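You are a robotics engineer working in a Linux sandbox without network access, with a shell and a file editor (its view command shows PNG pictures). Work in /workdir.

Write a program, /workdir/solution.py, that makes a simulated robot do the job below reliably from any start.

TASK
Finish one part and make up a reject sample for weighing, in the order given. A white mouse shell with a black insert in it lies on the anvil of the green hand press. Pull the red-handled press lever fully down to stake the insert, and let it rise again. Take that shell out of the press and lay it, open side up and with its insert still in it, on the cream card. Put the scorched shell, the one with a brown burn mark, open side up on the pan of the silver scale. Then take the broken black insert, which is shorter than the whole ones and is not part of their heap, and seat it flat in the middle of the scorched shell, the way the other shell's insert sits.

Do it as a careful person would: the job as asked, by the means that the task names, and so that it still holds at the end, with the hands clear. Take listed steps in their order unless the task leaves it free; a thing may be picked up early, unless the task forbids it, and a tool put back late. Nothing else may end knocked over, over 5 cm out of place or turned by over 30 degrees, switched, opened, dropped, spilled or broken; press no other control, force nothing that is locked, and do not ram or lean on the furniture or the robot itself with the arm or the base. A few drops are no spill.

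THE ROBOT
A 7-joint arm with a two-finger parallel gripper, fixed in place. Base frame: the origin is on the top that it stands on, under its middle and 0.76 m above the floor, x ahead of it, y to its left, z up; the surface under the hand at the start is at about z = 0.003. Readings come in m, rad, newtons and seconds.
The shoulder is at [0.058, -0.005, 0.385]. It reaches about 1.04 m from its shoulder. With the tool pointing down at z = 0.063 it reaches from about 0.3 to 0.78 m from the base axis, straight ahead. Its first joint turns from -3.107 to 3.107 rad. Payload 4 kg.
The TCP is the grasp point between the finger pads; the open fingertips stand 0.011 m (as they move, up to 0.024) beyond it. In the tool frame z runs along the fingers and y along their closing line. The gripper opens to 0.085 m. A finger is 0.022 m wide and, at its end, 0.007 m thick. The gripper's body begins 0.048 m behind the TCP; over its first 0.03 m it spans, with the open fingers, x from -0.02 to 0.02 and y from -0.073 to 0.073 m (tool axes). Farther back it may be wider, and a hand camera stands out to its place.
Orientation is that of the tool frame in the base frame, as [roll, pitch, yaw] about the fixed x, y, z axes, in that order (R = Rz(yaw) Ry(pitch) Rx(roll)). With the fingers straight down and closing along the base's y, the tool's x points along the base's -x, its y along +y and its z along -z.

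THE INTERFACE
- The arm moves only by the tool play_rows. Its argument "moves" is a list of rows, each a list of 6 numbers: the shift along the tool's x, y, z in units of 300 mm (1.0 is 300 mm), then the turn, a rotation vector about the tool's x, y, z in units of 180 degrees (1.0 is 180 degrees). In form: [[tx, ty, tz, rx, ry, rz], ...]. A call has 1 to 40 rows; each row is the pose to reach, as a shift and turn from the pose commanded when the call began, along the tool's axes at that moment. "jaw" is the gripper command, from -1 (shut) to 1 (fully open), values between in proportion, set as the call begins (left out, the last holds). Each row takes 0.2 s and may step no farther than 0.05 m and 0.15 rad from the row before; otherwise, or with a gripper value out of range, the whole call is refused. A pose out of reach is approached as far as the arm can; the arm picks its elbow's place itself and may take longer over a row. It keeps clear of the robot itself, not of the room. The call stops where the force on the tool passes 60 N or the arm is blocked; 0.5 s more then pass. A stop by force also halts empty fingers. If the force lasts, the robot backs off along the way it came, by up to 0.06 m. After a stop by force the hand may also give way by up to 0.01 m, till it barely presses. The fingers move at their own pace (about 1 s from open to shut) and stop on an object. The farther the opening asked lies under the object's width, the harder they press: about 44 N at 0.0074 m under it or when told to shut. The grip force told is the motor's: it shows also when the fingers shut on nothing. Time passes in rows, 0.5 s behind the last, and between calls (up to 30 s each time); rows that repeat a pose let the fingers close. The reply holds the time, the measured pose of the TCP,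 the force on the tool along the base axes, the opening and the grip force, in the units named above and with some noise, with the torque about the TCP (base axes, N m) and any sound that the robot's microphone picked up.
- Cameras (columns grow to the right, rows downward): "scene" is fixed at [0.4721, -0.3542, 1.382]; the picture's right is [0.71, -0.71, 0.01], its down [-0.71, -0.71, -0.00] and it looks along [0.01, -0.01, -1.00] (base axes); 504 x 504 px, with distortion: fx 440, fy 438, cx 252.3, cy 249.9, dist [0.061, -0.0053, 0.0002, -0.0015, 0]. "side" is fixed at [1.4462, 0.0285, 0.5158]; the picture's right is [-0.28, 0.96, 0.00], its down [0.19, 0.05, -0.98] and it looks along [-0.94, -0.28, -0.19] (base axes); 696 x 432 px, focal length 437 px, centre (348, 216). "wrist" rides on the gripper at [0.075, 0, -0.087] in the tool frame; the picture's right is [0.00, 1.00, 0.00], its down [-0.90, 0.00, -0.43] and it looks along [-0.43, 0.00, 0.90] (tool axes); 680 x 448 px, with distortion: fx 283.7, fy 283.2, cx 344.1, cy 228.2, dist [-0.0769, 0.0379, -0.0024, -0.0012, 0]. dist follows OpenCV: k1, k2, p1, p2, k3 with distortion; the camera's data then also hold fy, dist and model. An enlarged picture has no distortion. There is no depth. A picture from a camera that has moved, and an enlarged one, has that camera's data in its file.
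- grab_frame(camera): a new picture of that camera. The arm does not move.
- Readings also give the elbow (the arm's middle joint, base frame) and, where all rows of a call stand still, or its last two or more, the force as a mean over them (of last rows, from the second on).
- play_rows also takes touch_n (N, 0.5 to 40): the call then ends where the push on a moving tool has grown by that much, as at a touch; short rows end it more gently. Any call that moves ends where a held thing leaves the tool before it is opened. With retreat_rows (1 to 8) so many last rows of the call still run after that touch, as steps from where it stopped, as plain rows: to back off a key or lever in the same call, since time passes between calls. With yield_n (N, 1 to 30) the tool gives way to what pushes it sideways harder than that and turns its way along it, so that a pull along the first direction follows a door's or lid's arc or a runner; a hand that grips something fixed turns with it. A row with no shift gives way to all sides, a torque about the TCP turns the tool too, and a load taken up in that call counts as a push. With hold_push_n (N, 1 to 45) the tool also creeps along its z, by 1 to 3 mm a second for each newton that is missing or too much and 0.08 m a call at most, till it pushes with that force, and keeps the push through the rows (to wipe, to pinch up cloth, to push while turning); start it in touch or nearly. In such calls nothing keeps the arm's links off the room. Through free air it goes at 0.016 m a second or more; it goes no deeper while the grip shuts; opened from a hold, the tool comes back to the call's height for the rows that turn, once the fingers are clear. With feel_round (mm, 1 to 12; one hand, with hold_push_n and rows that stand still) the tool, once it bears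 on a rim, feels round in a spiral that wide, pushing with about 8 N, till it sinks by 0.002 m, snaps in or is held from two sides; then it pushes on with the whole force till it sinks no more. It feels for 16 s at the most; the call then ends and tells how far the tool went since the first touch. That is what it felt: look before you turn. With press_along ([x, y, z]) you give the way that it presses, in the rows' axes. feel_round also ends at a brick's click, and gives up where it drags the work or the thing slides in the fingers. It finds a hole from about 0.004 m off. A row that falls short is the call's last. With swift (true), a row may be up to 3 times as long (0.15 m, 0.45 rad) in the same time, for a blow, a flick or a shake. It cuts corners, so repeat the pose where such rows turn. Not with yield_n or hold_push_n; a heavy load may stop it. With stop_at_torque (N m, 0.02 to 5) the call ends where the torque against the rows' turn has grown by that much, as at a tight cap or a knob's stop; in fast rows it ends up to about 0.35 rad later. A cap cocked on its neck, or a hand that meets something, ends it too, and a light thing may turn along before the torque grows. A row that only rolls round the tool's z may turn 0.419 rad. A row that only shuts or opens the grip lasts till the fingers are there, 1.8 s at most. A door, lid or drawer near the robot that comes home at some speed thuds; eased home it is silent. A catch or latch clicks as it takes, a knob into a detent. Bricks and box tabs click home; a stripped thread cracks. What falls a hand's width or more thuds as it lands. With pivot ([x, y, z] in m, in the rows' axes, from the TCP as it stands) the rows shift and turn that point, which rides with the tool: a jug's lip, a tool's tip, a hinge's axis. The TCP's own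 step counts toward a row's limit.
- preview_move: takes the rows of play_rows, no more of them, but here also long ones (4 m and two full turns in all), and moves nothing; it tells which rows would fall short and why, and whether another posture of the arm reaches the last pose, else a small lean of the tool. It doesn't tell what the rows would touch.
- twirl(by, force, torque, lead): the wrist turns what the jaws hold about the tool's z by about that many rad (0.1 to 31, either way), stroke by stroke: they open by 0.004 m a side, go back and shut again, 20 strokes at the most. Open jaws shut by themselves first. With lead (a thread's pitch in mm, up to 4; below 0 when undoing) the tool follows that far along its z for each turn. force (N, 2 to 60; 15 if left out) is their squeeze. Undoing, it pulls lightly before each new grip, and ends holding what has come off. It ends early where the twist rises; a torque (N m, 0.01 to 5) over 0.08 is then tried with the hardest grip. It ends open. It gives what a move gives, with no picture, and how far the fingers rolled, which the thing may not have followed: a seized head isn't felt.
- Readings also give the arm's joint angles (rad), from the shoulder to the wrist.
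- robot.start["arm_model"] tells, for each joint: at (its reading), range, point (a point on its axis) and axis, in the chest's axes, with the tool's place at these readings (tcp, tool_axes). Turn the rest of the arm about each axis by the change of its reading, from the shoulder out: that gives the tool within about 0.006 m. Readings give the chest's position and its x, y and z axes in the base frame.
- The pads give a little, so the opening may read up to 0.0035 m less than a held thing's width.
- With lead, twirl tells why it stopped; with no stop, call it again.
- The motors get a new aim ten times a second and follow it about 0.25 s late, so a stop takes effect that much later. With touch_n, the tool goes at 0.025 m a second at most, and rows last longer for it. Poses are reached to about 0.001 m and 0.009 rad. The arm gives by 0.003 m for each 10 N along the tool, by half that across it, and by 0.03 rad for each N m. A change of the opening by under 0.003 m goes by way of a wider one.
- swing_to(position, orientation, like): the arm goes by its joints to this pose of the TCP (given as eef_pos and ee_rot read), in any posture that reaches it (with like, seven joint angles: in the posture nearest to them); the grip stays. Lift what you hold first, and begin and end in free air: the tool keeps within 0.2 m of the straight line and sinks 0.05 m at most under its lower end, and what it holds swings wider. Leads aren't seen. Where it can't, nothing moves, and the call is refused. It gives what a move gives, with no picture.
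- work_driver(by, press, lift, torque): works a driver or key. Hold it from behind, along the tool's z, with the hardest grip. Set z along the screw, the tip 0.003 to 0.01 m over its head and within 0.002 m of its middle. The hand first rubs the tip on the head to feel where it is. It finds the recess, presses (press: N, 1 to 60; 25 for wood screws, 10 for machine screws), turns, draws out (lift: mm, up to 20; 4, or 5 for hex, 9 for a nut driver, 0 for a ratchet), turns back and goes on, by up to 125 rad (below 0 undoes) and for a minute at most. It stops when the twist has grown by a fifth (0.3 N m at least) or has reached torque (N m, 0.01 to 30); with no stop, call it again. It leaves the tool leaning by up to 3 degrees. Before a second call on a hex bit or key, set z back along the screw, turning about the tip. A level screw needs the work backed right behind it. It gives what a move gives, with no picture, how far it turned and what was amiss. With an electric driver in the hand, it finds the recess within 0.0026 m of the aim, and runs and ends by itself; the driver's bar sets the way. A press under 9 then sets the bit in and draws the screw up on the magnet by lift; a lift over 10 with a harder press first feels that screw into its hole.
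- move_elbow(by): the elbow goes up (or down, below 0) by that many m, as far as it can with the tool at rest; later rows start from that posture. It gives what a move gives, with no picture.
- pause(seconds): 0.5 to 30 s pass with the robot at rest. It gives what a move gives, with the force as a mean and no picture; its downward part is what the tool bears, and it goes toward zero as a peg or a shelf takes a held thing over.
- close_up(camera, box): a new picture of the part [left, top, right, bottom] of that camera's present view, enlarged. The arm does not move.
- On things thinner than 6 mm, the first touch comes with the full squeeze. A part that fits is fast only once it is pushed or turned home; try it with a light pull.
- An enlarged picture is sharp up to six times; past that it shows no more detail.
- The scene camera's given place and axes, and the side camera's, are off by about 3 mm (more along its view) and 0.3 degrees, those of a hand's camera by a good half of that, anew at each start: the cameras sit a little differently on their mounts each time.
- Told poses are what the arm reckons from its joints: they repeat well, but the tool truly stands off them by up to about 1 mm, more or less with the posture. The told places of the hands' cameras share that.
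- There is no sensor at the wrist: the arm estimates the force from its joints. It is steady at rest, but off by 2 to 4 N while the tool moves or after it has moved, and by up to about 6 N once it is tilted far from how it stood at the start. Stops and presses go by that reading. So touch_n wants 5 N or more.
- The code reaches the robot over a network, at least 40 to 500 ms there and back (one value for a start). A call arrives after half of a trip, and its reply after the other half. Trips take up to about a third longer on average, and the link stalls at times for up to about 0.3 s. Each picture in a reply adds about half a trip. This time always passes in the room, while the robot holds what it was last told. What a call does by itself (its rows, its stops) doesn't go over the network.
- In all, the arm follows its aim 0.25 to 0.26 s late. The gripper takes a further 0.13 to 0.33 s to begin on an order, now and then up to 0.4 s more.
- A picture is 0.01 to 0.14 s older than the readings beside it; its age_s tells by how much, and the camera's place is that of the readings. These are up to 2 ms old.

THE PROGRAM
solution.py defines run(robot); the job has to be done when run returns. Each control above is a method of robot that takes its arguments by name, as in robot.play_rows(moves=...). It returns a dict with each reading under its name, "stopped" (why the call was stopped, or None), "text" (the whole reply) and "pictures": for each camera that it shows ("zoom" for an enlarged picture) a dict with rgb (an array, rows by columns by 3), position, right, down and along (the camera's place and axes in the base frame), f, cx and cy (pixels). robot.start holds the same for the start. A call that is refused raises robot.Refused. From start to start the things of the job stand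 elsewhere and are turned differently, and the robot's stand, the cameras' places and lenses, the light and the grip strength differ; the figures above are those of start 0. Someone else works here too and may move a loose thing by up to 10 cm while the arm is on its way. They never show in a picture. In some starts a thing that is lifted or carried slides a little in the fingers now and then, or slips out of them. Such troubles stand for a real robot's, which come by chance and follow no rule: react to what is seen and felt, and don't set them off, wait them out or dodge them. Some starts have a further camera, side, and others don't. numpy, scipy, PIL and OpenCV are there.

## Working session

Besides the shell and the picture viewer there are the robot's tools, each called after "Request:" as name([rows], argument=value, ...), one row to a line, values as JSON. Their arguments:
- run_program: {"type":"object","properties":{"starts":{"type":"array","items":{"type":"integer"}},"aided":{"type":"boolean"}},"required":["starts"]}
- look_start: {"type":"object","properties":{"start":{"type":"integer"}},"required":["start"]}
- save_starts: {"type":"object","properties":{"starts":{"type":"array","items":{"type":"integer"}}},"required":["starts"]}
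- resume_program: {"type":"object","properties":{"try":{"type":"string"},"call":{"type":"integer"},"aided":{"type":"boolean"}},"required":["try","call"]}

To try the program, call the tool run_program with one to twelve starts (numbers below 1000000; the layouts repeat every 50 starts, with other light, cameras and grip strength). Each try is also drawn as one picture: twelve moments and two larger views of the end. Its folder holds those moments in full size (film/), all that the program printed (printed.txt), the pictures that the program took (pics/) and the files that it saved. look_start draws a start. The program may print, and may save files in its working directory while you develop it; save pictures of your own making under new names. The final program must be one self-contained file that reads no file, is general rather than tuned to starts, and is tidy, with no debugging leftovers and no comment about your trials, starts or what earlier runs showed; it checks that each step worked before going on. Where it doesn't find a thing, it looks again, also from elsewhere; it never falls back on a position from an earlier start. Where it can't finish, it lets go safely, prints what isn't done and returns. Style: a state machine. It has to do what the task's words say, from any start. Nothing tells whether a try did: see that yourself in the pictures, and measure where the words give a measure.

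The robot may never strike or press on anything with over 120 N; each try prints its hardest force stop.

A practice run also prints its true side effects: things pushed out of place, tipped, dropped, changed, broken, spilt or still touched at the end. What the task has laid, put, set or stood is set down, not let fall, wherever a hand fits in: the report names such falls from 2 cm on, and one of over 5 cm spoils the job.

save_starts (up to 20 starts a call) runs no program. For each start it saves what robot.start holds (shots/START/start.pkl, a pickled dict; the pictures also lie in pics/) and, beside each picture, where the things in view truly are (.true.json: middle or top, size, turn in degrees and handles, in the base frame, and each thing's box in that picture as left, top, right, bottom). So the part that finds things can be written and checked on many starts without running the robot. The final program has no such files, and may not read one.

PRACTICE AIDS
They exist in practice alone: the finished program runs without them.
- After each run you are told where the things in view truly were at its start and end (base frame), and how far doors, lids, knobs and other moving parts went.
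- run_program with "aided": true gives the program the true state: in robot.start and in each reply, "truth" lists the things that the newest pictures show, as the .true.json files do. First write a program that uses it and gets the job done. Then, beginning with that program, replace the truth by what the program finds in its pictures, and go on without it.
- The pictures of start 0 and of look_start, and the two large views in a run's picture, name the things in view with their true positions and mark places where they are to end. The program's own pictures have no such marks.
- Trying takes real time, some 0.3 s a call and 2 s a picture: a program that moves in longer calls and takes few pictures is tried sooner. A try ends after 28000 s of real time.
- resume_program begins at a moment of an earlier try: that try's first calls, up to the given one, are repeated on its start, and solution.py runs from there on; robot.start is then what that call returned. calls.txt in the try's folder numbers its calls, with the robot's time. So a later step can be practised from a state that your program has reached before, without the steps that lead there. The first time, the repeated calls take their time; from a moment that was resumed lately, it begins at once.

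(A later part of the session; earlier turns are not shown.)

```bash
cd /workdir; cat > dump.py <<'E'
import json,pickle,glob,sys,numpy as np,os
for i in sorted(int(d) for d in os.listdir('shots')):
    s=pickle.load(open(f'shots/{i}/start.pkl','rb'))
    T={}
    for f in glob.glob(f'shots/{i}/pics/*.true.json'):
        for t in json.load(open(f))['things']: T[t['name']]=t
    def g(n,k='centre'):
        t=T.get(n)
        return '----' if t is None else '%.3f,%.3f,%4.0f'%(t[k][0],t[k][1],t.get('yaw',0))
    L=T['press lever']
    print('%2d'%i,len(s['pictures']),'piv',L['pivot'][:2],L['axis'][:2],'sh',g('mouse shell'),'cd',g('batch card'),'pan',g('bench scale pan','top'),'sc',g('scorched mouse shell'),'ins',g('broken button insert'), set(T)-{'press lever','mouse shell','batch card','bench scale pan','scorched mouse shell','broken button insert','mouse shell seat'} or '')
E
python3 dump.py
python3 - <<'E'
import cv2,numpy as np
for k in range(0,40,20):
    ims=[cv2.resize(cv2.imread(f'/workdir/shots/{i}/pics/000_scene.png'),(400,400),interpolation=cv2.INTER_AREA) for i in range(k,k+20)]
    for i,im in enumerate(ims): cv2.putText(im,str(k+i),(5,25),0,0.8,(0,255,255),2)
    cv2.imwrite(f'/tmp/m{k}.png',np.vstack([np.hstack(ims[r*5:r*5+5]) for r in range(4)]))
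E
```

```text
 0 3 piv [0.621, -0.604] [0.86, -0.51] sh 0.537,-0.595, -49 cd 0.354,-0.452, -45 pan 0.494,-0.298, -45 sc 0.609,-0.157, -81 ins 0.554,0.066, -88 
 1 3 piv [0.621, -0.604] [0.86, -0.51] sh 0.537,-0.595, -49 cd 0.354,-0.452, -45 pan 0.494,-0.298, -45 sc 0.619,-0.157, 170 ins 0.581,-0.012,  77 
 2 3 piv [0.621, -0.604] [0.86, -0.51] sh 0.537,-0.595, -49 cd 0.354,-0.452, -45 pan 0.494,-0.298, -45 sc 0.612,-0.132, -63 ins 0.480,-0.092, 130 
 3 3 piv [0.656, -0.64] [0.86, -0.51] sh 0.572,-0.630, -49 cd 0.389,-0.488, -45 pan 0.529,-0.334, -45 sc 0.658,-0.244, 143 ins 0.624,-0.072, -60 
 4 3 piv [0.585, -0.569] [0.86, -0.52] sh 0.501,-0.560, -49 cd 0.302,-0.400, 141 pan 0.458,-0.263, -45 sc 0.572,-0.107,-109 ins 0.520,0.009,-162 
 5 3 piv [0.585, -0.569] [0.86, -0.51] sh 0.501,-0.559, -49 cd 0.318,-0.417, -45 pan 0.458,-0.263, -45 sc 0.594,-0.141, -45 ins 0.528,-0.043,  20 
 6 3 piv [0.621, -0.604] [0.86, -0.51] sh 0.537,-0.595, -49 cd 0.354,-0.452, -45 pan 0.494,-0.298, -45 sc 0.602,-0.088, -18 ins 0.491,0.105, -43 
 7 3 piv [0.621, -0.604] [0.86, -0.51] sh 0.537,-0.595, -49 cd 0.354,-0.452, -45 pan 0.494,-0.298, -45 sc 0.603,-0.162, 158 ins 0.516,-0.081, 147 
 8 3 piv [0.656, -0.64] [0.86, -0.51] sh 0.572,-0.630, -49 cd 0.389,-0.488, -45 pan 0.529,-0.334, -45 sc 0.665,-0.212, -45 ins 0.561,-0.130,  86 
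 9 3 piv [0.656, -0.64] [0.86, -0.51] sh 0.572,-0.630, -49 cd 0.389,-0.488, -45 pan 0.529,-0.334, -45 sc 0.609,-0.193, -43 ins 0.637,-0.107, -99 
10 3 piv [0.62, -0.605] [0.86, -0.52] sh 0.536,-0.595, -49 cd 0.354,-0.453, -45 pan 0.494,-0.298, -45 sc 0.580,-0.099,-131 ins 0.498,-0.066,-141 
11 3 piv [0.675, 0.691] [0.52, 0.86] sh 0.666,0.607,  41 cd 0.511,0.423,  56 pan 0.369,0.564,  45 sc 0.222,0.682, -81 ins 0.148,0.552,   6 
12 3 piv [0.656, -0.64] [0.86, -0.51] sh 0.572,-0.630, -49 cd 0.367,-0.453, 132 pan 0.529,-0.334, -45 sc 0.656,-0.235, 144 ins 0.585,0.038,-127 
13 3 piv [0.621, -0.604] [0.86, -0.51] sh 0.537,-0.595, -49 cd 0.354,-0.452, -45 pan 0.494,-0.298, -45 sc 0.598,-0.043, -69 ins 0.538,0.063, -97 
14 3 piv [0.585, -0.569] [0.86, -0.52] sh 0.501,-0.560, -49 cd 0.324,-0.400, -52 pan 0.458,-0.263, -45 sc 0.567,-0.059,  96 ins 0.439,0.167, -44 
15 3 piv [0.656, -0.64] [0.86, -0.51] sh 0.572,-0.630, -49 cd 0.389,-0.488, -45 pan 0.529,-0.334, -45 sc 0.625,-0.188,-139 ins 0.586,-0.070, -73 
16 3 piv [0.62, -0.605] [0.86, -0.52] sh 0.536,-0.595, -49 cd 0.330,-0.426, -32 pan 0.494,-0.298, -45 sc 0.612,-0.163,  96 ins 0.508,-0.086,  20 
17 3 piv [0.621, -0.604] [0.86, -0.51] sh 0.537,-0.595, -49 cd 0.354,-0.452, -45 pan 0.494,-0.298, -45 sc 0.622,-0.137,-142 ins 0.528,-0.070, 164 
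18 3 piv [0.621, -0.604] [0.86, -0.51] sh 0.537,-0.595, -49 cd 0.354,-0.452, -45 pan 0.494,-0.298, -45 sc 0.578,-0.075,-105 ins 0.545,0.073, 115 
19 3 piv [0.62, -0.605] [0.86, -0.52] sh 0.536,-0.595, -49 cd 0.315,-0.428, -46 pan 0.494,-0.298, -45 sc 0.623,-0.203, -43 ins 0.584,-0.046,-170 
20 3 piv [0.656, -0.64] [0.86, -0.52] sh 0.572,-0.630, -49 cd 0.389,-0.488, -45 pan 0.529,-0.334, -45 sc 0.665,-0.212, -45 ins 0.591,-0.142, -57 
21 3 piv [0.585, -0.569] [0.86, -0.51] sh 0.501,-0.559, -49 cd 0.318,-0.417, -45 pan 0.458,-0.263, -45 sc 0.576,-0.103,  33 ins 0.439,-0.062, -93 
22 3 piv [0.62, -0.605] [0.86, -0.52] sh 0.536,-0.595, -49 cd 0.354,-0.453, -45 pan 0.494,-0.298, -45 sc 0.594,-0.127,  64 ins 0.520,-0.035,  19 
23 3 piv [0.62, -0.605] [0.86, -0.52] sh 0.536,-0.595, -49 cd 0.354,-0.453, -45 pan 0.494,-0.298, -45 sc 0.633,-0.200, -66 ins 0.571,-0.093,-160 
24 3 piv [0.585, -0.569] [0.86, -0.51] sh 0.501,-0.559, -49 cd 0.328,-0.404, -42 pan 0.458,-0.263, -45 sc 0.578,-0.100,   1 ins 0.512,-0.002, -64 
25 3 piv [0.621, -0.604] [0.86, -0.51] sh 0.537,-0.595, -49 cd 0.360,-0.443, -55 pan 0.494,-0.298, -45 sc 0.590,-0.024,  44 ins 0.463,-0.083, 114 
26 3 piv [0.585, -0.569] [0.86, -0.51] sh 0.501,-0.559, -49 cd 0.307,-0.376, -52 pan 0.458,-0.263, -45 sc 0.550,-0.092, 178 ins 0.487,-0.016,-165 
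27 3 piv [0.585, -0.569] [0.86, -0.51] sh 0.501,-0.559, -49 cd 0.318,-0.417, -45 pan 0.458,-0.263, -45 sc 0.559,-0.116, 162 ins 0.530,0.017,-153 
28 3 piv [0.621, -0.604] [0.86, -0.51] sh 0.537,-0.595, -49 cd 0.354,-0.452, -45 pan 0.494,-0.298, -45 sc 0.550,-0.073,  44 ins 0.507,-0.029,-155 
29 3 piv [0.656, -0.64] [0.86, -0.52] sh 0.572,-0.630, -49 cd 0.376,-0.468, 129 pan 0.529,-0.334, -45 sc 0.645,-0.205,  37 ins 0.540,-0.137, 136 
30 3 piv [0.585, -0.569] [0.86, -0.51] sh 0.501,-0.559, -49 cd 0.270,-0.380, 135 pan 0.458,-0.263, -45 sc 0.561,-0.143, -45 ins 0.457,-0.028,  44 
31 3 piv [0.656, -0.64] [0.86, -0.51] sh 0.572,-0.630, -49 cd 0.389,-0.488, -45 pan 0.529,-0.334, -45 sc 0.665,-0.212, -45 ins 0.562,-0.144, -28 
32 3 piv [0.621, -0.604] [0.86, -0.51] sh 0.537,-0.595, -49 cd 0.340,-0.437, -32 pan 0.494,-0.298, -45 sc 0.607,-0.135, 121 ins 0.484,0.106, -45 
33 3 piv [0.621, -0.604] [0.86, -0.51] sh 0.537,-0.595, -49 cd 0.354,-0.452, -45 pan 0.494,-0.298, -45 sc 0.629,-0.161, 160 ins 0.558,-0.039, -53 
34 3 piv [0.621, -0.604] [0.86, -0.51] sh 0.537,-0.595, -49 cd 0.354,-0.452, -45 pan 0.494,-0.298, -45 sc 0.584,-0.137, -63 ins 0.500,0.100, -82 
35 3 piv [0.585, -0.569] [0.86, -0.51] sh 0.501,-0.559, -49 cd 0.318,-0.417, -45 pan 0.458,-0.263, -45 sc 0.576,-0.104,-103 ins 0.511,0.104, 176 
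36 3 piv [0.656, -0.64] [0.86, -0.51] sh 0.572,-0.630, -49 cd 0.389,-0.488, -45 pan 0.529,-0.334, -45 sc 0.665,-0.212, -45 ins 0.549,-0.135,  92 
37 3 piv [0.621, -0.604] [0.86, -0.51] sh 0.537,-0.595, -49 cd 0.368,-0.438, 140 pan 0.494,-0.298, -45 sc 0.617,-0.119, 102 ins 0.550,-0.017, 109 
38 3 piv [0.621, -0.604] [0.86, -0.51] sh 0.537,-0.595, -49 cd 0.354,-0.452, -45 pan 0.494,-0.298, -45 sc 0.629,-0.177, -45 ins 0.596,-0.058, -22 
39 3 piv [0.621, -0.604] [0.86, -0.51] sh 0.537,-0.595, -49 cd 0.354,-0.452, -45 pan 0.494,-0.298, -45 sc 0.578,-0.035,  34 ins 0.547,0.058, -68 
```

View /tmp/m0.png

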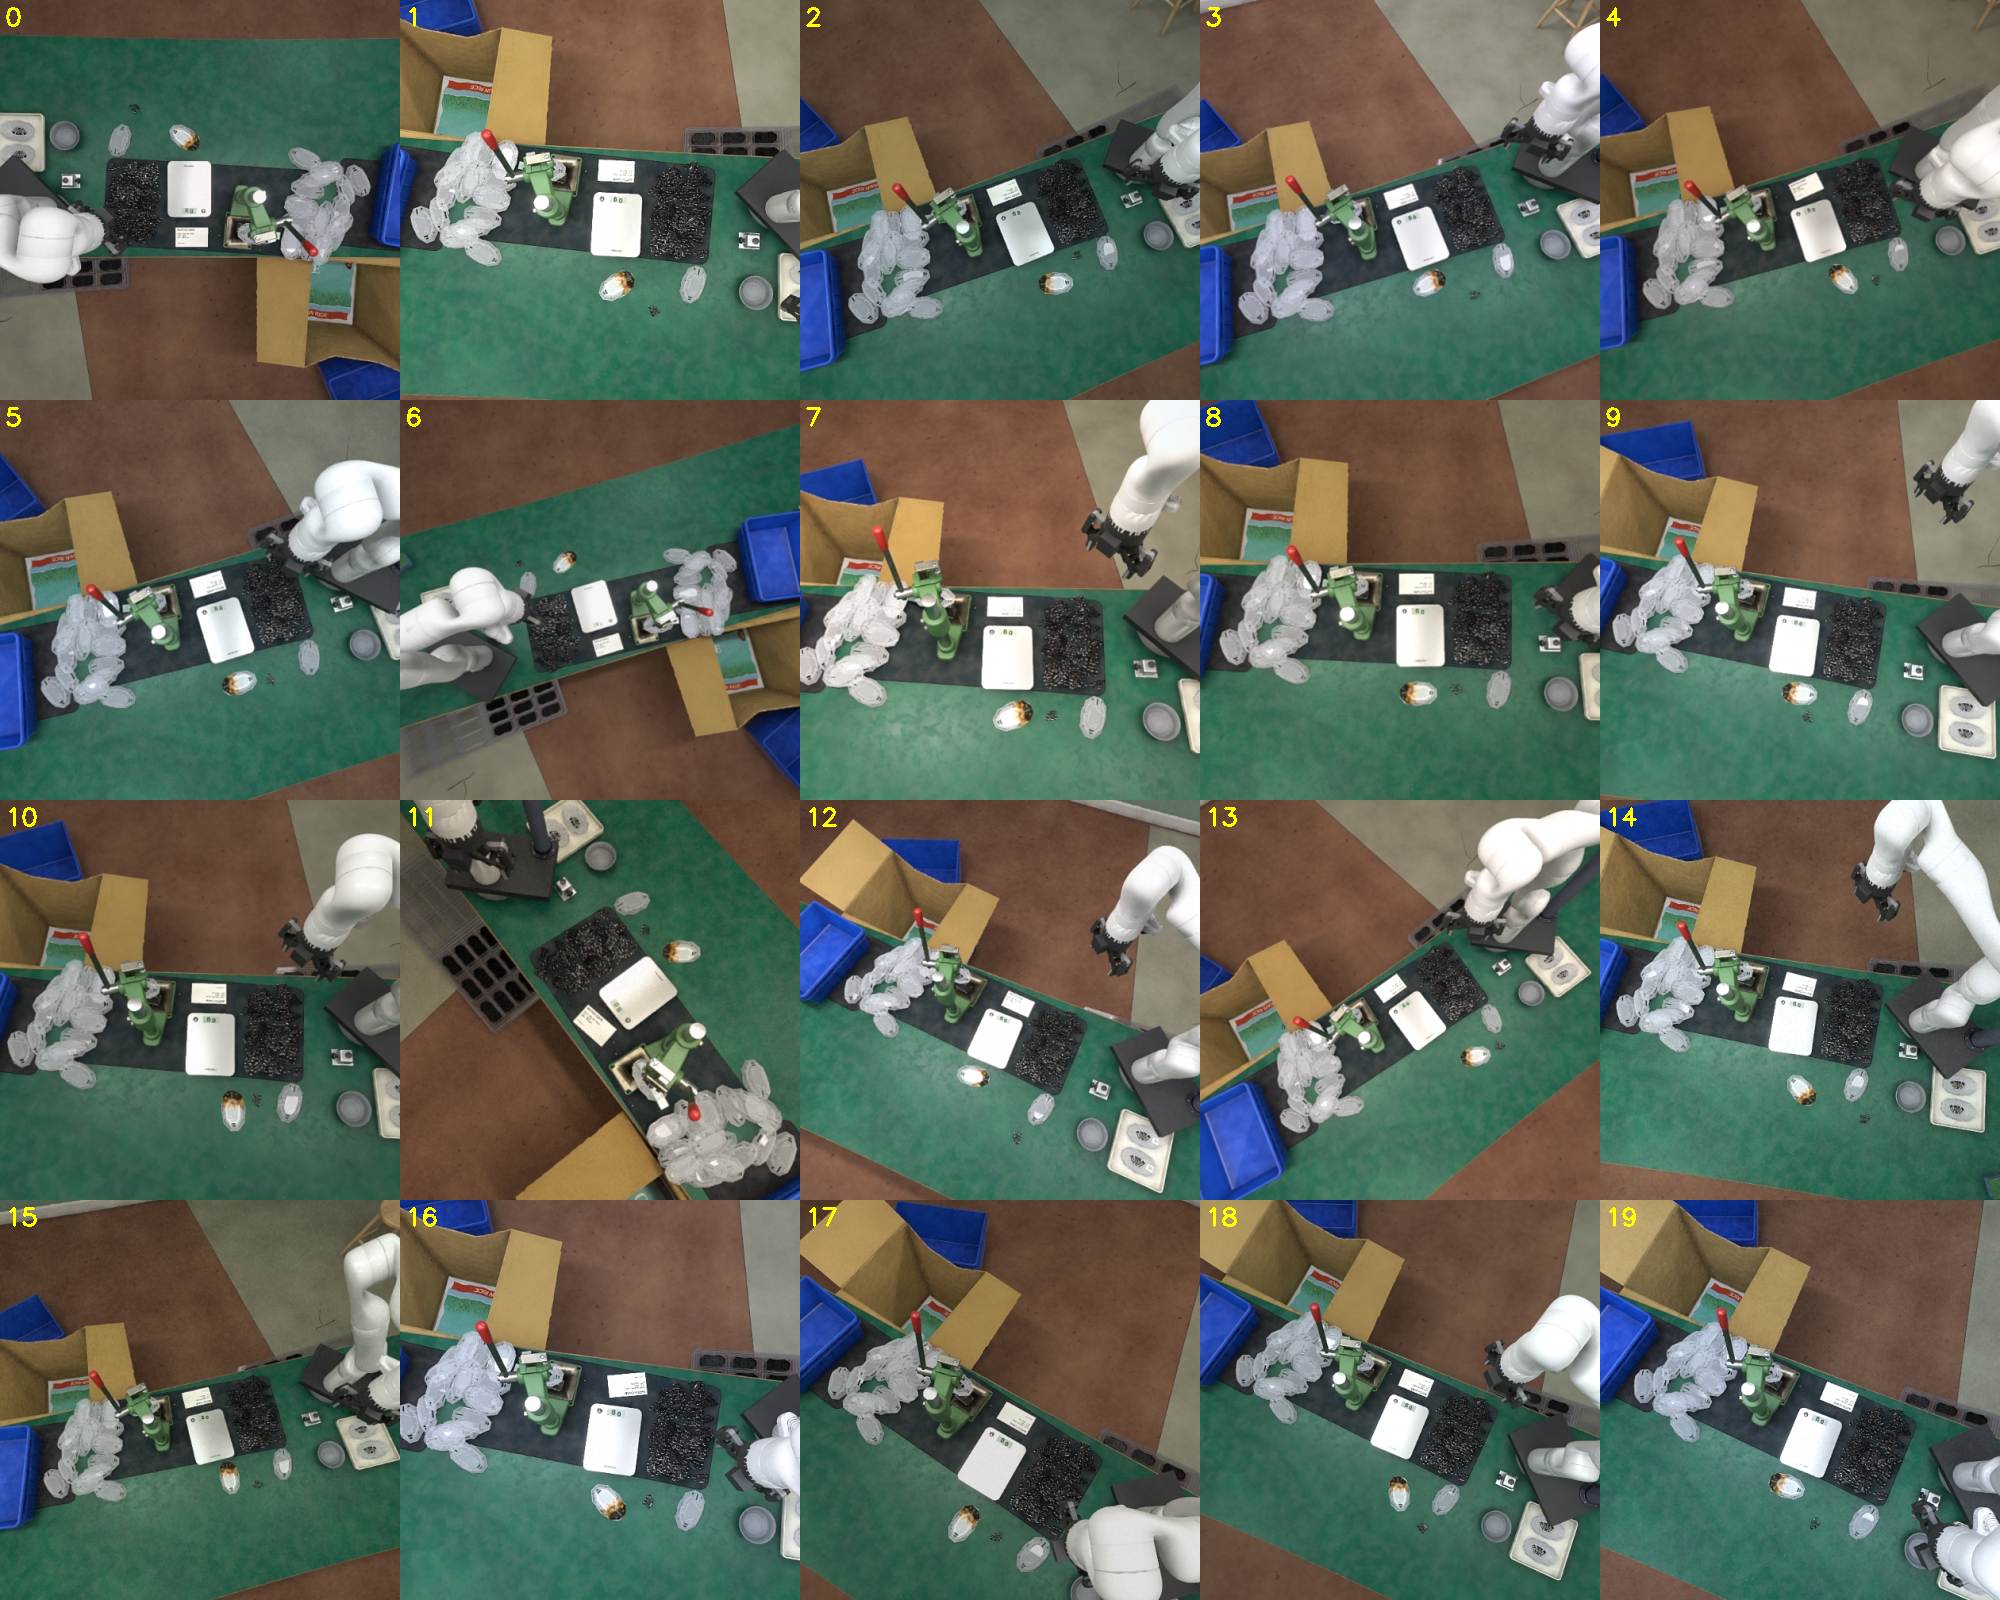

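View /tmp/m20.png

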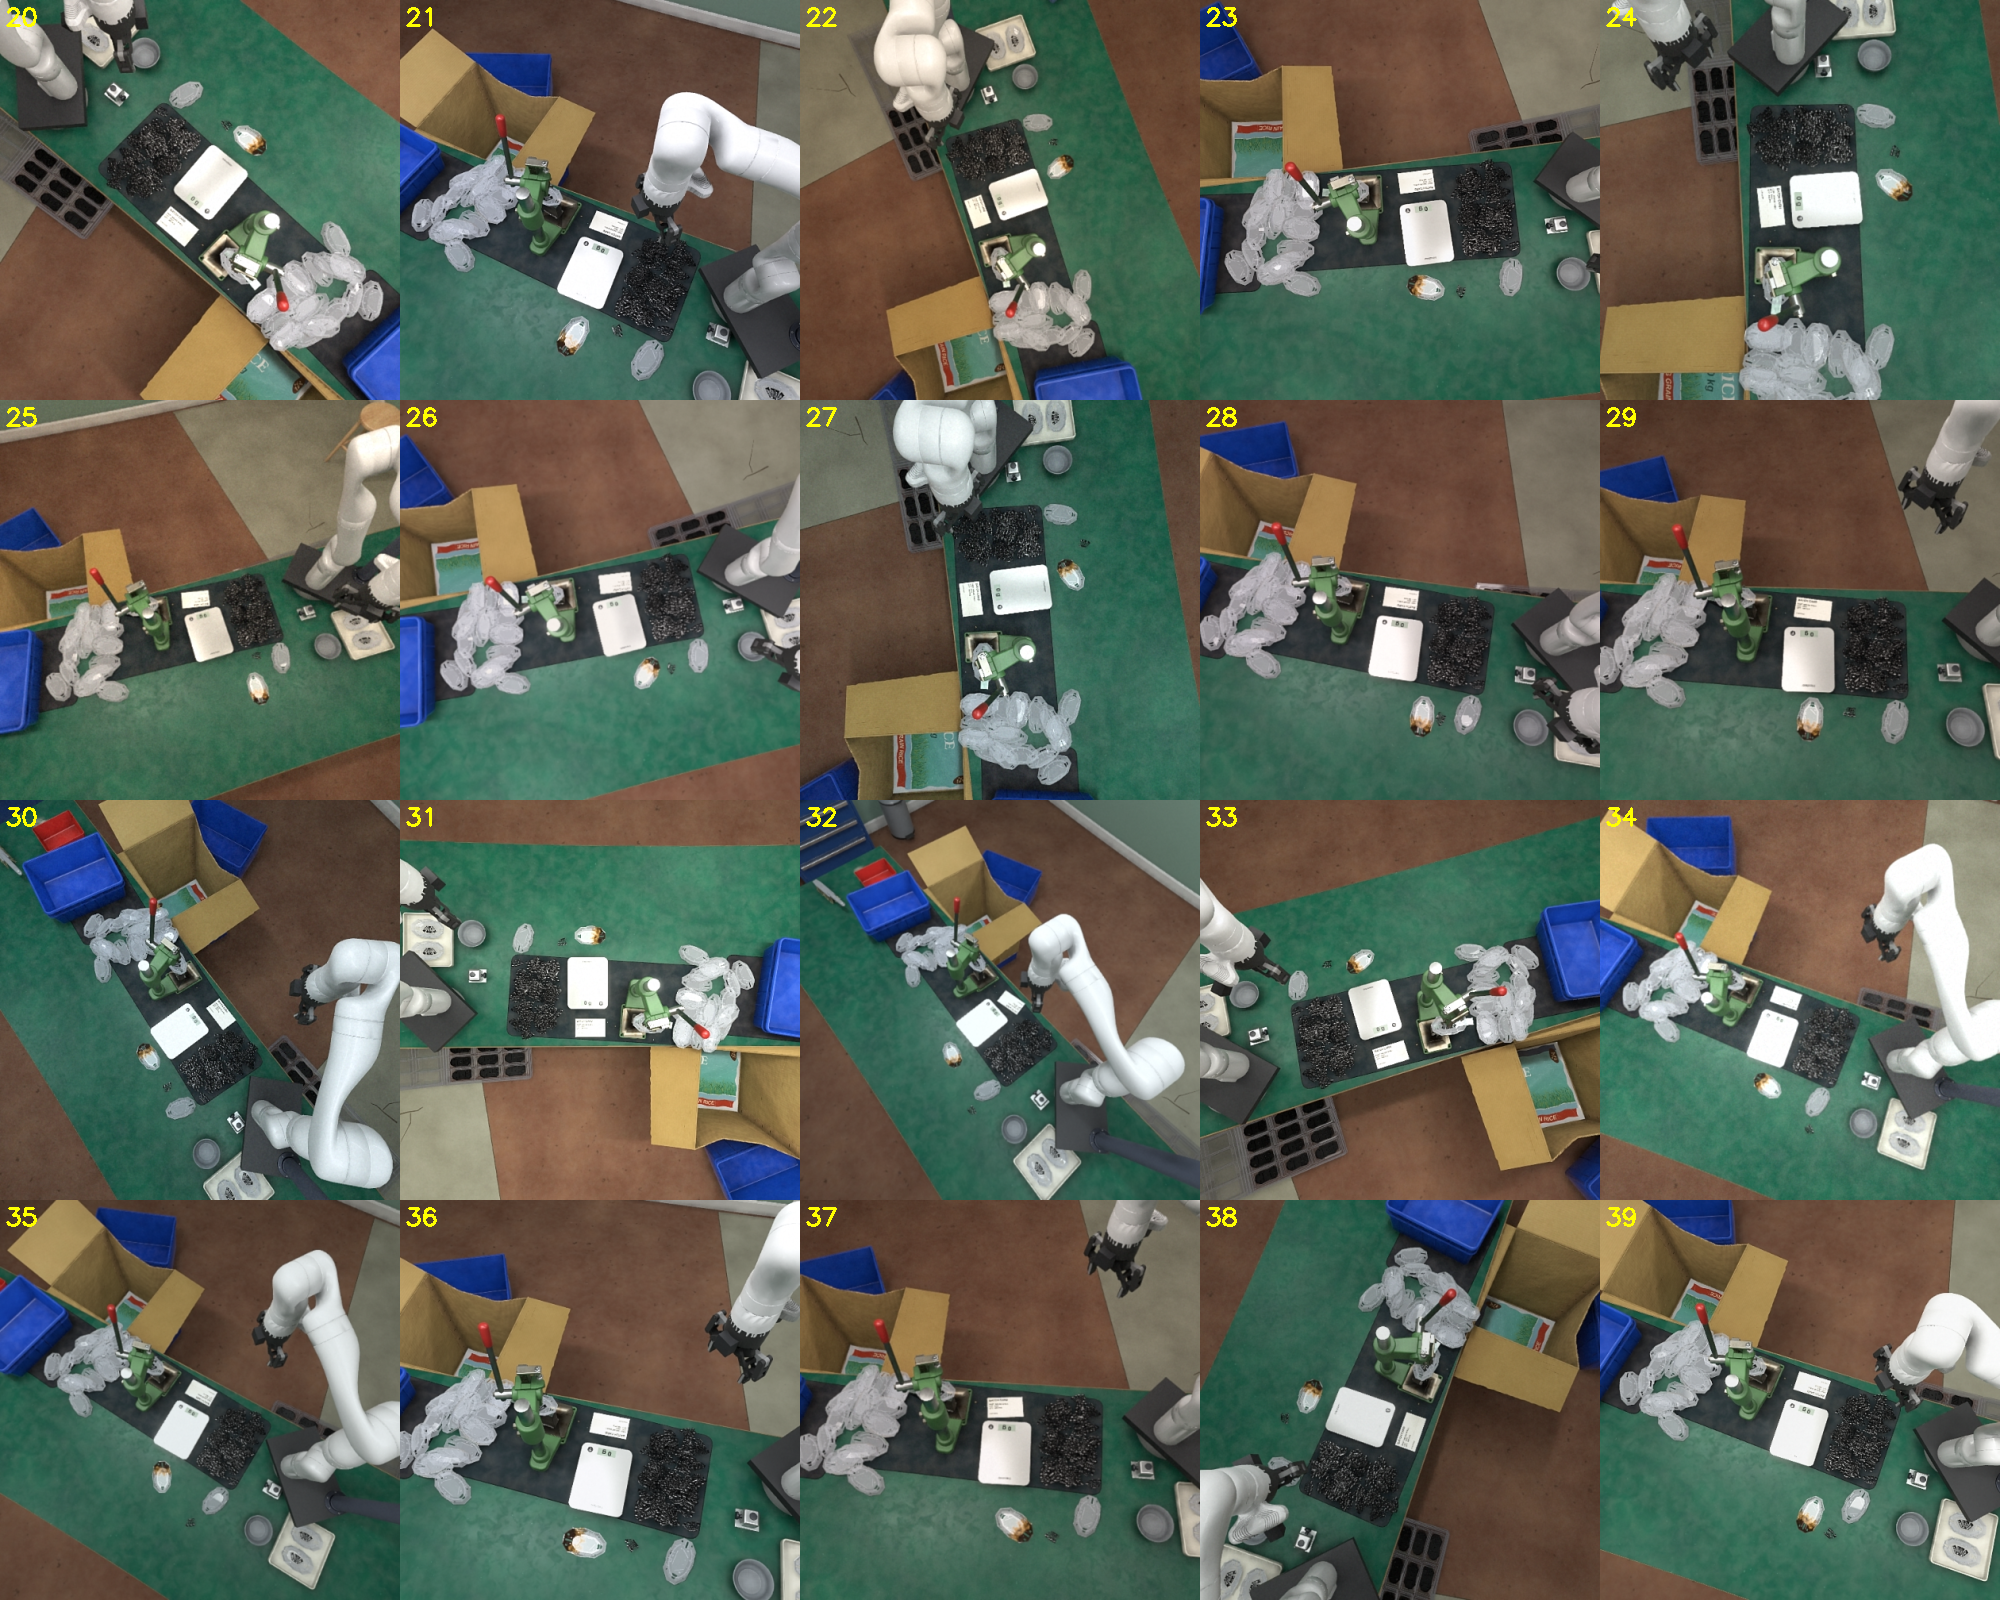

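```bash
mkdir -p /workdir/dev; cd /workdir; cat > dev/base.py <<'E'
import numpy as np, cv2, pickle
from scipy.spatial.transform import Rotation as Rot

def unit(v):
    v=np.asarray(v,float); return v/np.linalg.norm(v)
def hv(a): return np.array([np.cos(a),np.sin(a),0.])
def toolR(yaw,pitch,roll=0.):
    """z points along heading yaw, pitch below the horizon; x (camera side) is up/forward for roll=0."""
    z=np.cos(pitch)*hv(yaw)+np.array([0,0,-np.sin(pitch)])
    x=np.sin(pitch)*hv(yaw)+np.array([0,0,np.cos(pitch)])
    return np.column_stack([x,np.cross(z,x),z])@Rot.from_rotvec([0,0,roll]).as_matrix()
def project(p,X):
    X=np.asarray(X,float); d=X-np.asarray(p['position'])
    z=d@np.asarray(p['along']); x=d@np.asarray(p['right'])/z; y=d@np.asarray(p['down'])/z
    if p.get('dist') is not None:
        k1,k2,p1,p2,k3=p['dist']; r=x*x+y*y; s=1+k1*r+k2*r*r+k3*r**3
        x,y=x*s+2*p1*x*y+p2*(r+2*x*x), y*s+p1*(r+2*y*y)+2*p2*x*y
    return np.stack([p['cx']+p['f']*x,p['cy']+p.get('fy',p['f'])*y],-1)
class A:
    def __init__(s,robot):
        s.r=robot; s.last=robot.start; s.pics=dict(robot.start.get('pictures',{})); s.truth={}; s.up(robot.start); s.n=0
    def up(s,rep):
        if 'eef_pos' in rep: s.last=rep
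        s.pics.update(rep.get('pictures') or {})
        tr=rep.get('truth')
        if tr:
            if isinstance(tr,dict): tr=tr.get('things',tr)
            for t in tr: s.truth[t['name']]=t
        return rep
    @property
    def p(s): return np.array(s.last['eef_pos'])
    @property
    def R(s): return Rot.from_euler('xyz',s.last['ee_rot']).as_matrix()
    def rows(s,poses):
        p0,R0=s.p,s.R
        return [[*map(float,R0.T@(p-p0)/0.3),*map(float,Rot.from_matrix(R0.T@R).as_rotvec()/np.pi)] for p,R in poses]
    def go(s,p,R=None,step=0.04,turn=0.12,hold=0,**kw):
        p=np.asarray(p,float); R=s.R if R is None else R
        p0,R0=s.p,s.R; w=Rot.from_matrix(R0.T@R).as_rotvec()
        n=int(max(1,np.ceil(np.linalg.norm(p-p0)/step),np.ceil(np.linalg.norm(w)/turn)))
        poses=[(p0+(p-p0)*k/n,R0@Rot.from_rotvec(w*k/n).as_matrix()) for k in range(1,n+1)]+[(p,R)]*hold
        return s.path(poses,**kw)
    def path(s,poses,**kw):
        for i in range(0,len(poses),40):
            rep=s.up(s.r.play_rows(moves=s.rows(poses[i:i+40]),**kw))
            if rep['stopped']: print('STOP',rep['stopped']); break
        return rep
    def show(s,tag=''):
        l=s.last; print(tag,'t',l['time_s'],'p',l['eef_pos'],'rot',l['ee_rot'],'F',l['force'],'T',l['ft_torque'],'op',l['opening'],l['grip_force'],'q',l['joint angles'])
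    def zoom(s,cam,X,size,name):
        p=s.up(s.r.grab_frame(camera=cam))['pictures'][cam]
        c=project(p,X); d=(np.asarray(X)-p['position'])@p['along']; h=size/2*p['f']/d
        H,W=p['rgb'].shape[:2]
        box=[int(max(0,c[0]-h)),int(max(0,c[1]-h)),int(min(W,c[0]+h)),int(min(H,c[1]+h))]
        rep=s.r.close_up(camera=cam,box=box); z=rep['pictures']['zoom']
        print(name,box,z['rgb'].shape,{k:v for k,v in z.items() if k!='rgb'})
        cv2.imwrite(name+'.png',z['rgb'][...,::-1]); pickle.dump(z,open(name+'.pkl','wb'))
        return z
E
cat > dev/e1.py <<'E'
def run(robot):
    a=A(robot); T=a.truth
    print(robot.start['truth'])
    sh=np.array(T['mouse shell']['centre']); sc=np.array(T['scorched mouse shell']['centre']); ins=np.array(T['broken button insert']['centre'])
    piv=np.array(T['press lever']['pivot'])
    a.zoom('side',sh+[0,0,0.12],0.6,'side_press')
    a.zoom('side',sh,0.25,'side_shell')
    a.zoom('scene',sh+[0,0,0.1],0.4,'scene_press')
    a.zoom('scene',sc,0.25,'scene_sc')
    R=toolR(np.radians(-49),np.radians(30))
    print(robot.preview_move(moves=a.rows([(sh-R[:,2]*0.2,R)]))['text'])
    print(a.up(robot.swing_to(position=list(sh-R[:,2]*0.25),orientation=list(Rot.from_matrix(R).as_euler('xyz'))))['text'])
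    a.zoom('wrist',sh+[0,0,0.1],0.5,'w_press')
    rep=a.go(sh-R[:,2]*0.16,R); print(rep['text']); print(rep.keys(),rep['pictures'].keys())
    a.zoom('wrist',sh,0.18,'w_shell')
    R=toolR(np.radians(-20),np.radians(5))
    a.go(sh-R[:,2]*0.2,R); a.show()
    a.zoom('wrist',sh,0.25,'w_shell2')
    a.go(a.p+[0,0,0.2])
    R=toolR(np.radians(-10),np.radians(90))
    a.go(sc+[0,0,0.2],R); a.show()
    a.go(sc+[0,0,0.1],R); a.show()
    a.zoom('wrist',sc,0.16,'w_sc')
    a.go(sc+[-0.07,0,0.1],R); a.show()
    a.zoom('wrist',sc,0.16,'w_sc2')
    a.go(sc+[-0.15,0,0.1],toolR(np.radians(10),np.radians(35))); a.show()
    a.zoom('wrist',sc,0.16,'w_sc3')
    a.go(ins+[-0.07,0,0.1],R); a.show()
    a.go(ins+[-0.07,0,0.05],R); a.show()
    a.zoom('wrist',ins,0.07,'w_ins')
    a.go(ins+[-0.05,0,0.07],toolR(0,np.radians(50))); a.show()
    a.zoom('wrist',ins,0.07,'w_ins2')
    a.go(a.p+[0,0,0.2],R)
E
cat dev/base.py dev/e1.py > solution.py
```

```text
(no output)
```

Request:
run_program(starts=[0], aided=true)

```text
start 0: the program ran to its end; ended at 40 s after 37 calls; force stops 0; side effects: none; picture: runs/003_start0/film.png
truly, at the start (base frame, m): press lever middle [0.606, -0.625, 0.364], turned to -0.0 degrees (shut 0.0, open 110.0); mouse shell middle [0.537, -0.595, 0.129], turned -49.0 degrees; batch card middle [0.354, -0.452, 0.003], turned -45.0 degrees; scorched mouse shell middle [0.609, -0.157, 0.014], turned -81.0 degrees; bench scale pan top [0.494, -0.298, 0.021], turned -45.0 degrees; broken button insert middle [0.554, 0.066, 0.002], turned -88.0 degrees; mouse shell seat top [0.609, -0.157, 0.002], turned -81.0 degrees
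truly, at the end (base frame, m): press lever middle [0.606, -0.625, 0.364], turned to -0.0 degrees (shut 0.0, open 110.0); mouse shell middle [0.537, -0.595, 0.129], turned -49.0 degrees; batch card middle [0.354, -0.452, 0.003], turned -45.0 degrees; scorched mouse shell middle [0.609, -0.157, 0.014], turned -81.0 degrees; bench scale pan top [0.494, -0.298, 0.021], turned -45.0 degrees; broken button insert middle [0.554, 0.066, 0.002], turned -88.0 degrees; mouse shell seat top [0.609, -0.157, 0.002], turned -81.0 degrees; mouse shell middle [0.423, 0.015, 0.014], turned -152.0 degrees; button insert middle [0.39, -0.1, 0.037], turned 37.0 degrees; button insert middle [0.383, -0.098, 0.032], turned 26.0 degrees; button insert middle [0.367, -0.094, 0.027], turned -159.0 degrees; button insert middle [0.399, -0.113, 0.013], turned 119.0 degrees; button insert middle [0.37, -0.088, 0.009], turned -81.0 degrees; button insert middle [0.37, -0.109, 0.023], turned -62.0 degrees; button insert middle [0.37, -0.124, 0.033], turned -33.0 degrees; button insert middle [0.331, -0.04, 0.005], turned -31.0 degrees
truly, parts that move: press lever turns from 0 (shut) to 110 (open) degrees: -0 at the start, -0 to -0 on the way, -0 at the end; press ram slides from 0 (shut) to 31 (open) mm: 0 at the start, 0 to 0 on the way, 0 at the end; bench scale tare button slides from 0 (shut) to 2 (open) mm: -0 at the start, -0 to -0 on the way, -0 at the end
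0.02, 0.02, 0.18] op 0.0853 0.0 q [0.094, 0.876, 0.726, 1.319, 2.566, -1.161, -2.635]
 t 24.2 p [0.6101, -0.157, 0.114] rot [-3.133, -0.007, -0.173] F [-0.5, 1.0, 0.6] T [-0.03, 0.0, 0.29] op 0.0853 0.0 q [0.052, 1.007, 0.644, 1.395, 2.461, -0.962, -2.555]
w_sc [232, 99, 457, 323] (449, 680, 3) {'position': array([ 0.6823, -0.1711,  0.2022]), 'right': array([-0.1725, -0.985 , -0.0089]), 'down': array([-0.8934,  0.1527,  0.4226]), 'along': array([-0.4148,  0.0809, -0.9063]), 'f': 555.3, 'cx': 338.6, 'cy': 258.6, 'age_s': 0.037}
 t 25.9 p [0.5386, -0.1561, 0.1143] rot [-3.138, -0.007, -0.173] F [-0.6, 0.1, 0.6] T [0.12, -0.1, 0.17] op 0.0853 0.1 q [0.059, 0.895, 0.625, 1.674, 2.445, -0.801, -2.424]
w_sc2 [192, 0, 456, 236] (449, 680, 3) {'position': array([ 0.6118, -0.1701,  0.2018]), 'right': array([-0.1726, -0.9851, -0.0012]), 'down': array([-0.8909,  0.1556,  0.4266]), 'along': array([-0.4201,  0.0747, -0.9044]), 'f': 521.0, 'cx': 377.3, 'cy': 433.9, 'age_s': 0.039}
 t 29.7 p [0.4599, -0.1574, 0.115] rot [3.133, -0.956, 0.18] F [0.0, 0.1, 2.7] T [-0.21, 0.58, 0.15] op 0.0853 0.0 q [-1.689, 1.588, -1.065, 2.433, 2.929, 0.646, -1.239]
w_sc3 [285, 93, 452, 260] (449, 680, 3) {'position': array([ 0.4315, -0.1623,  0.2263]), 'right': array([ 0.1711, -0.9852,  0.0026]), 'down': array([-0.8591, -0.1504, -0.4892]), 'along': array([ 0.4824,  0.0815, -0.8722]), 'f': 746.1, 'cx': 273.3, 'cy': 363.7, 'age_s': 0.042}
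 t 32.8 p [0.4838, 0.0656, 0.1017] rot [3.139, 0.004, -0.173] F [0.4, -1.0, 0.2] T [0.14, 0.09, 0.11] op 0.0853 0.2 q [-0.522, 1.196, -1.192, 1.89, 1.297, 1.117, -1.403]
 t 33.9 p [0.4837, 0.0667, 0.0517] rot [-3.138, 0.002, -0.18] F [-0.6, 0.8, 0.9] T [-0.07, -0.1, 0.26] op 0.0853 0.0 q [-0.499, 1.279, -1.112, 1.897, 1.412, 1.052, -1.468]
w_ins [236, 27, 394, 185] (449, 680, 3) {'position': array([0.5566, 0.0522, 0.1395]), 'right': array([-0.1803, -0.9836, -0.0034]), 'down': array([-0.8881,  0.1614,  0.4303]), 'along': array([-0.4227,  0.0806, -0.9027]), 'f': 776.4, 'cx': 421.5, 'cy': 567.5, 'age_s': 0.022}
 t 36.6 p [0.5042, 0.0661, 0.0727] rot [-3.138, -0.7, 0.0] F [-0.1, 0.8, 4.2] T [-0.19, 0.54, 0.17] op 0.0853 0.1 q [-0.408, 1.374, -0.922, 2.44, 2.573, 1.428, -2.3]
w_ins2 [291, 175, 394, 278] (449, 680, 3) {'position': array([0.5041, 0.0652, 0.1878]), 'right': array([ 2.1e-03, -1.0e+00, -3.0e-04]), 'down': array([-0.9673, -0.002 , -0.2539]), 'along': array([ 2.539e-01,  9.000e-04, -9.673e-01]), 'f': 1228.0, 'cx': 346.6, 'cy': 231.6, 'age_s': 0.018}
```

```bash
cd /workdir/runs/003_start0; ls . pics | head -80; head -c 5000 printed.txt | cut -c1-900; cat calls.txt | head; cat > /workdir/dev/mont.py <<'E'
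import sys,cv2,numpy as np
out,cols,w=sys.argv[1],int(sys.argv[2]),int(sys.argv[3])
ims=[]
for f in sys.argv[4:]:
    im=cv2.imread(f); h=int(round(im.shape[0]*w/im.shape[1])); im=cv2.resize(im,(w,h),interpolation=cv2.INTER_AREA if w<im.shape[1] else cv2.INTER_CUBIC)
    cv2.putText(im,'/'.join(f.split('/')[-3:])[-40:],(4,14),0,0.45,(0,255,255),1); ims.append(im)
rows=[]
for i in range(0,len(ims),cols):
    r=ims[i:i+cols]; h=max(x.shape[0] for x in r)
    r=[cv2.copyMakeBorder(x,0,h-x.shape[0],0,0,0) for x in r]+[np.zeros((h,w,3),np.uint8)]*(cols-len(r))
    rows.append(np.hstack(r))
cv2.imwrite(out,np.vstack(rows))
E
python3 /workdir/dev/mont.py /tmp/a.png 2 800 side_press.png side_shell.png scene_press.png scene_sc.png;python3 /workdir/dev/mont.py /tmp/b.png 2 800 w_press.png w_shell.png w_shell2.png w_sc.png w_sc2.png w_sc3.png w_ins.png w_ins2.png
```

```text
.:
calls.txt
film
film.png
pics
printed.txt
scene_press.pkl
scene_press.png
scene_sc.pkl
scene_sc.png
side_press.pkl
side_press.png
side_shell.pkl
side_shell.png
solution.py
w_ins.pkl
w_ins.png
w_ins2.pkl
w_ins2.png
w_press.pkl
w_press.png
w_sc.pkl
w_sc.png
w_sc2.pkl
w_sc2.png
w_sc3.pkl
w_sc3.png
w_shell.pkl
w_shell.png
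w_shell2.pkl
w_shell2.png

pics:
000_scene.json
000_scene.png
000_side.json
000_side.png
000_wrist.json
000_wrist.png
001_side.json
001_side.png
002_zoom.json
002_zoom.png
003_side.json
003_side.png
004_zoom.json
004_zoom.png
005_scene.json
005_scene.png
006_zoom.json
006_zoom.png
007_scene.json
007_scene.png
008_zoom.json
008_zoom.png
012_wrist.json
012_wrist.png
013_zoom.json
013_zoom.png
015_wrist.json
015_wrist.png
016_zoom.json
016_zoom.png
018_wrist.json
018_wrist.png
019_zoom.json
019_zoom.png
025_wrist.json
025_wrist.png
026_zoom.json
026_zoom.png
028_wrist.json
028_wrist.png
029_zoom.json
029_zoom.png
032_wrist.json
032_wrist.png
033_zoom.json
033_zoom.png
036_wrist.json
[{'name': 'press lever', 'centre': [0.606, -0.625, 0.364], 'handles': [[0.591, -0.653, 0.472]], 'moves': 'turns', 'axis': [0.86, -0.51, 0.0], 'pivot': [0.621, -0.604, 0.275], 'now': -0.0, 'shut_open': [0.0, 110.0]}, {'name': 'mouse shell', 'centre': [0.537, -0.595, 0.129], 'size': [0.128, 0.08, 0.028], 'yaw': -49.0, 'tilt': 0, 'foot_top_z': [0.115, 0.143]}, {'name': 'batch card', 'centre': [0.354, -0.452, 0.003], 'size': [0.127, 0.076, 0.0], 'yaw': -45.0, 'tilt': 0, 'foot_top_z': [0.003, 0.004]}, {'name': 'scorched mouse shell', 'centre': [0.609, -0.157, 0.014], 'size': [0.128, 0.08, 0.028], 'yaw': -81.0, 'tilt': 0, 'foot_top_z': [0.0, 0.028]}, {'name': 'bench scale pan', 'top': [0.494, -0.298, 0.021], 'size': [0.146, 0.14], 'yaw': -45.0}, {'name': 'broken button insert', 'centre': [0.554, 0.066, 0.002], 'size': [0.042, 0.028, 0.004], 'yaw': -88.0, 'tilt': 0, 'foot_top_z': [0.0, 0.004]},
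side_press [88, 118, 331, 361] (432, 696, 3) {'position': array([1.4462, 0.0285, 0.5158]), 'right': array([-0.2831,  0.9591,  0.    ]), 'down': array([ 0.1858,  0.0549, -0.9811]), 'along': array([-0.9409, -0.2778, -0.1938]), 'f': 776.9, 'cx': 594.2, 'cy': 174.2, 'age_s': 0.063}
side_shell [163, 236, 262, 335] (432, 696, 3) {'position': array([1.4462, 0.0285, 0.5158]), 'right': array([-0.2831,  0.9591,  0.    ]), 'down': array([ 0.1858,  0.0549, -0.9811]), 'along': array([-0.9409, -0.2778, -0.1938]), 'f': 1907.0, 'cx': 939.3, 'cy': -87.3, 'age_s': 0.062}
scene_press [252, 221, 404, 373] (504, 504, 3) {'position': array([ 0.4721, -0.3542,  1.382 ]), 'right': array([ 0.7073, -0.7067,  0.0147]), 'down': array([-7.068e-01, -7.074e-01, -5.000e-04]), 'along': array([ 0.0108, -0.01  , -0.9999]), 'f': 1458.3, 'cx': 2.5, 'cy': 96.0, 'age_s': 0.067}
scene_sc [191, 134, 272, 214] (504, 504, 3) {'position': array([ 0.4721, -0.3542,  1.382 ]), 'right': array([ 0.7073, -0.7067,  0.0147]), 'down': array([-7.068e-01, -7.074e-01, -5.000e-04]), 'along': array([ 0.0108, -0.01  , -0.9999]), 'f': 2740.8, 'cx': 381.0, 'cy': 725.3, 'age_s': 0.086}
every row is in reach
time_s: 11.1
eef_pos: [0.3952, -0.431, 0.2543]
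ee_rot: [-3.133, -1.046, -0.866]
force: [3.7, 0.1, 1.9]
ft_torque: [0.12, 0.68, -0.24]
opening: 0.0853
grip_force: 0.0
joint angles: [-1.199, 0.67, -0.312, 2.405, -0.016, -0.948, 0.22]
elbow: [0.1491, -0.2439, 0.7161]
chest position: [-0.0001, -0.0, 0.3849]
chest axes: [[1.0, 0.0, 0.0], [0.0, 1.0, 0.0], [0.0, 0.0, 1.0]]
w_press [64, 0, 621, 360] (449, 680, 3) {'position': array([ 0.3694, -0.4036,  0.3635]), 'right': array([-0.7569, -0.6537, -0.0043]), 'down': array([-0.5369,  0.6254, -0.5661]), 'along': array([ 0.3726, -0.4261, -0.8243]), 'f': 332.9, 'cx': 340.5, 'cy': 277.3, 'age_s': 0.02}
time_s: 13.2
eef_pos: [0.4461, -0.4906, 0.2084]
ee_rot: [3.131, -1.047, -0.841]
force: [3.1, -0.7, 1.5]
ft_torque: [0.22, 0.55, -0.04]
opening: 0.0853
grip_force: 0.1
joint angles: [-1.161, 0.848, -0.297, 2.157, -0.021, -0.878, 0.265]
elbow: [0.18, -0.291, 0.665]
joints allow a turn about the tool's z of: [5.411, -5.411]
chest position: [-0.0001, -0.0, 0.3849]
chest axes: [[1.0, 0.0, 0.0], [0.0, 1.0, 0.0], [0.0, 0.0, 1.0]]
dict_keys(['stopped', 'text', 'time_s', 'eef_pos', 'ee_rot', 'force', 'ft_torque', 'opening', 'grip_force', 'joint angles', 'elbow', "joints allow a turn about the tool's z of", 'chest position', 'chest axes', 'truth', 'pictures']) dict_keys([])
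w_shell [243, 86, 443, 286] (449, 680, 3) {'position': array([ 0.4205, -0.4623,  0.318 ]), 'right': array([-0.7512, -0.66  ,  0.0047]), 'down': array([-0.5452,  0.6164, -0.5681]), 'along': array([ 0.372 , -0.4293, -0.823 ]), 'f': 623.4, 'cx': 341.9, 'cy': 319.7, 'age_s': 0.047}
 t 15.9 p [0.3498, -0.5273, 0.1467] rot [-3.114, -1.489, -0.377] F [3.3, -0.5, 4.3] T [0.15, 0.93, 0.05] op 0.0853 0.1 q [-1.709, 1.346, -0.187, 1.766, 1.319, -1.304, 0.01]
w_shell2 [221, 53, 463, 296] (449, 680, 3) {'position': array([ 0.2727, -0.5001,  0.2286]), 'right': array([-0.3443, -0.9388, -0.0021]), 'down': array([-0.472 ,  0.1751, -0.8641]), 'along': array([ 0.8116, -0.2965, -0.5034]), 'f': 509.7, 'cx': 343.3, 'cy': 324.3, 'age_s': 0.039}
 t 22.8 p [0.6087, -0.1571, 0.2127] rot [3.131, 0.006, -0.173] F [-0.6, 0.8, 0.4] T [-0.02, 0.02, 0.18] op 0.0853 0.0 q [0.094, 0.876, 0.726, 1.319, 2.566, -1.161, -2.635]
 t 24.2 p [0.6101, -0.157, 0.114] rot [-3.133, -0.007, -0.173] F [-0.5, 1.0, 0.6] T [-0.03, 0.0, 0.29] op 0.0853 0.0 q [0.052, 1.007, 0.644, 1.395, 2.461, -0.962, -2.555]
w_sc [232, 99, 457, 323] (449, 680, 3) {'position': array([ 0.6823, -0.1711,  0.2022]), 'right': array([-0.1725, -0.985 , -0.0089]), 'down': array([-0.8934,  0.1527,  0.4226]), 'along': array([-0.4148,  0.0809, -0.9063]), 'f': 555.3, 'cx': 338.6, 'cy': 258.6, 'age_s': 0.037}
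 t 25.9 p [0.5386, -0.1561, 0.1143] rot [-3.138, -0.007, -0.173] F [-0.6, 0.1, 0.6] T [0.12, -0.1, 0.17] op 0.0853 0.1 q [0.059, 0.895, 0.625, 1.674, 2.445, -0.801, -2
1 0.1 s grab_frame
2 0.4 s close_up
3 0.7 s grab_frame
4 0.9 s close_up
5 1.2 s grab_frame
6 1.5 s close_up
7 1.7 s grab_frame
8 2.0 s close_up
9 2.3 s preview_move
10 11.1 s swing_to
```

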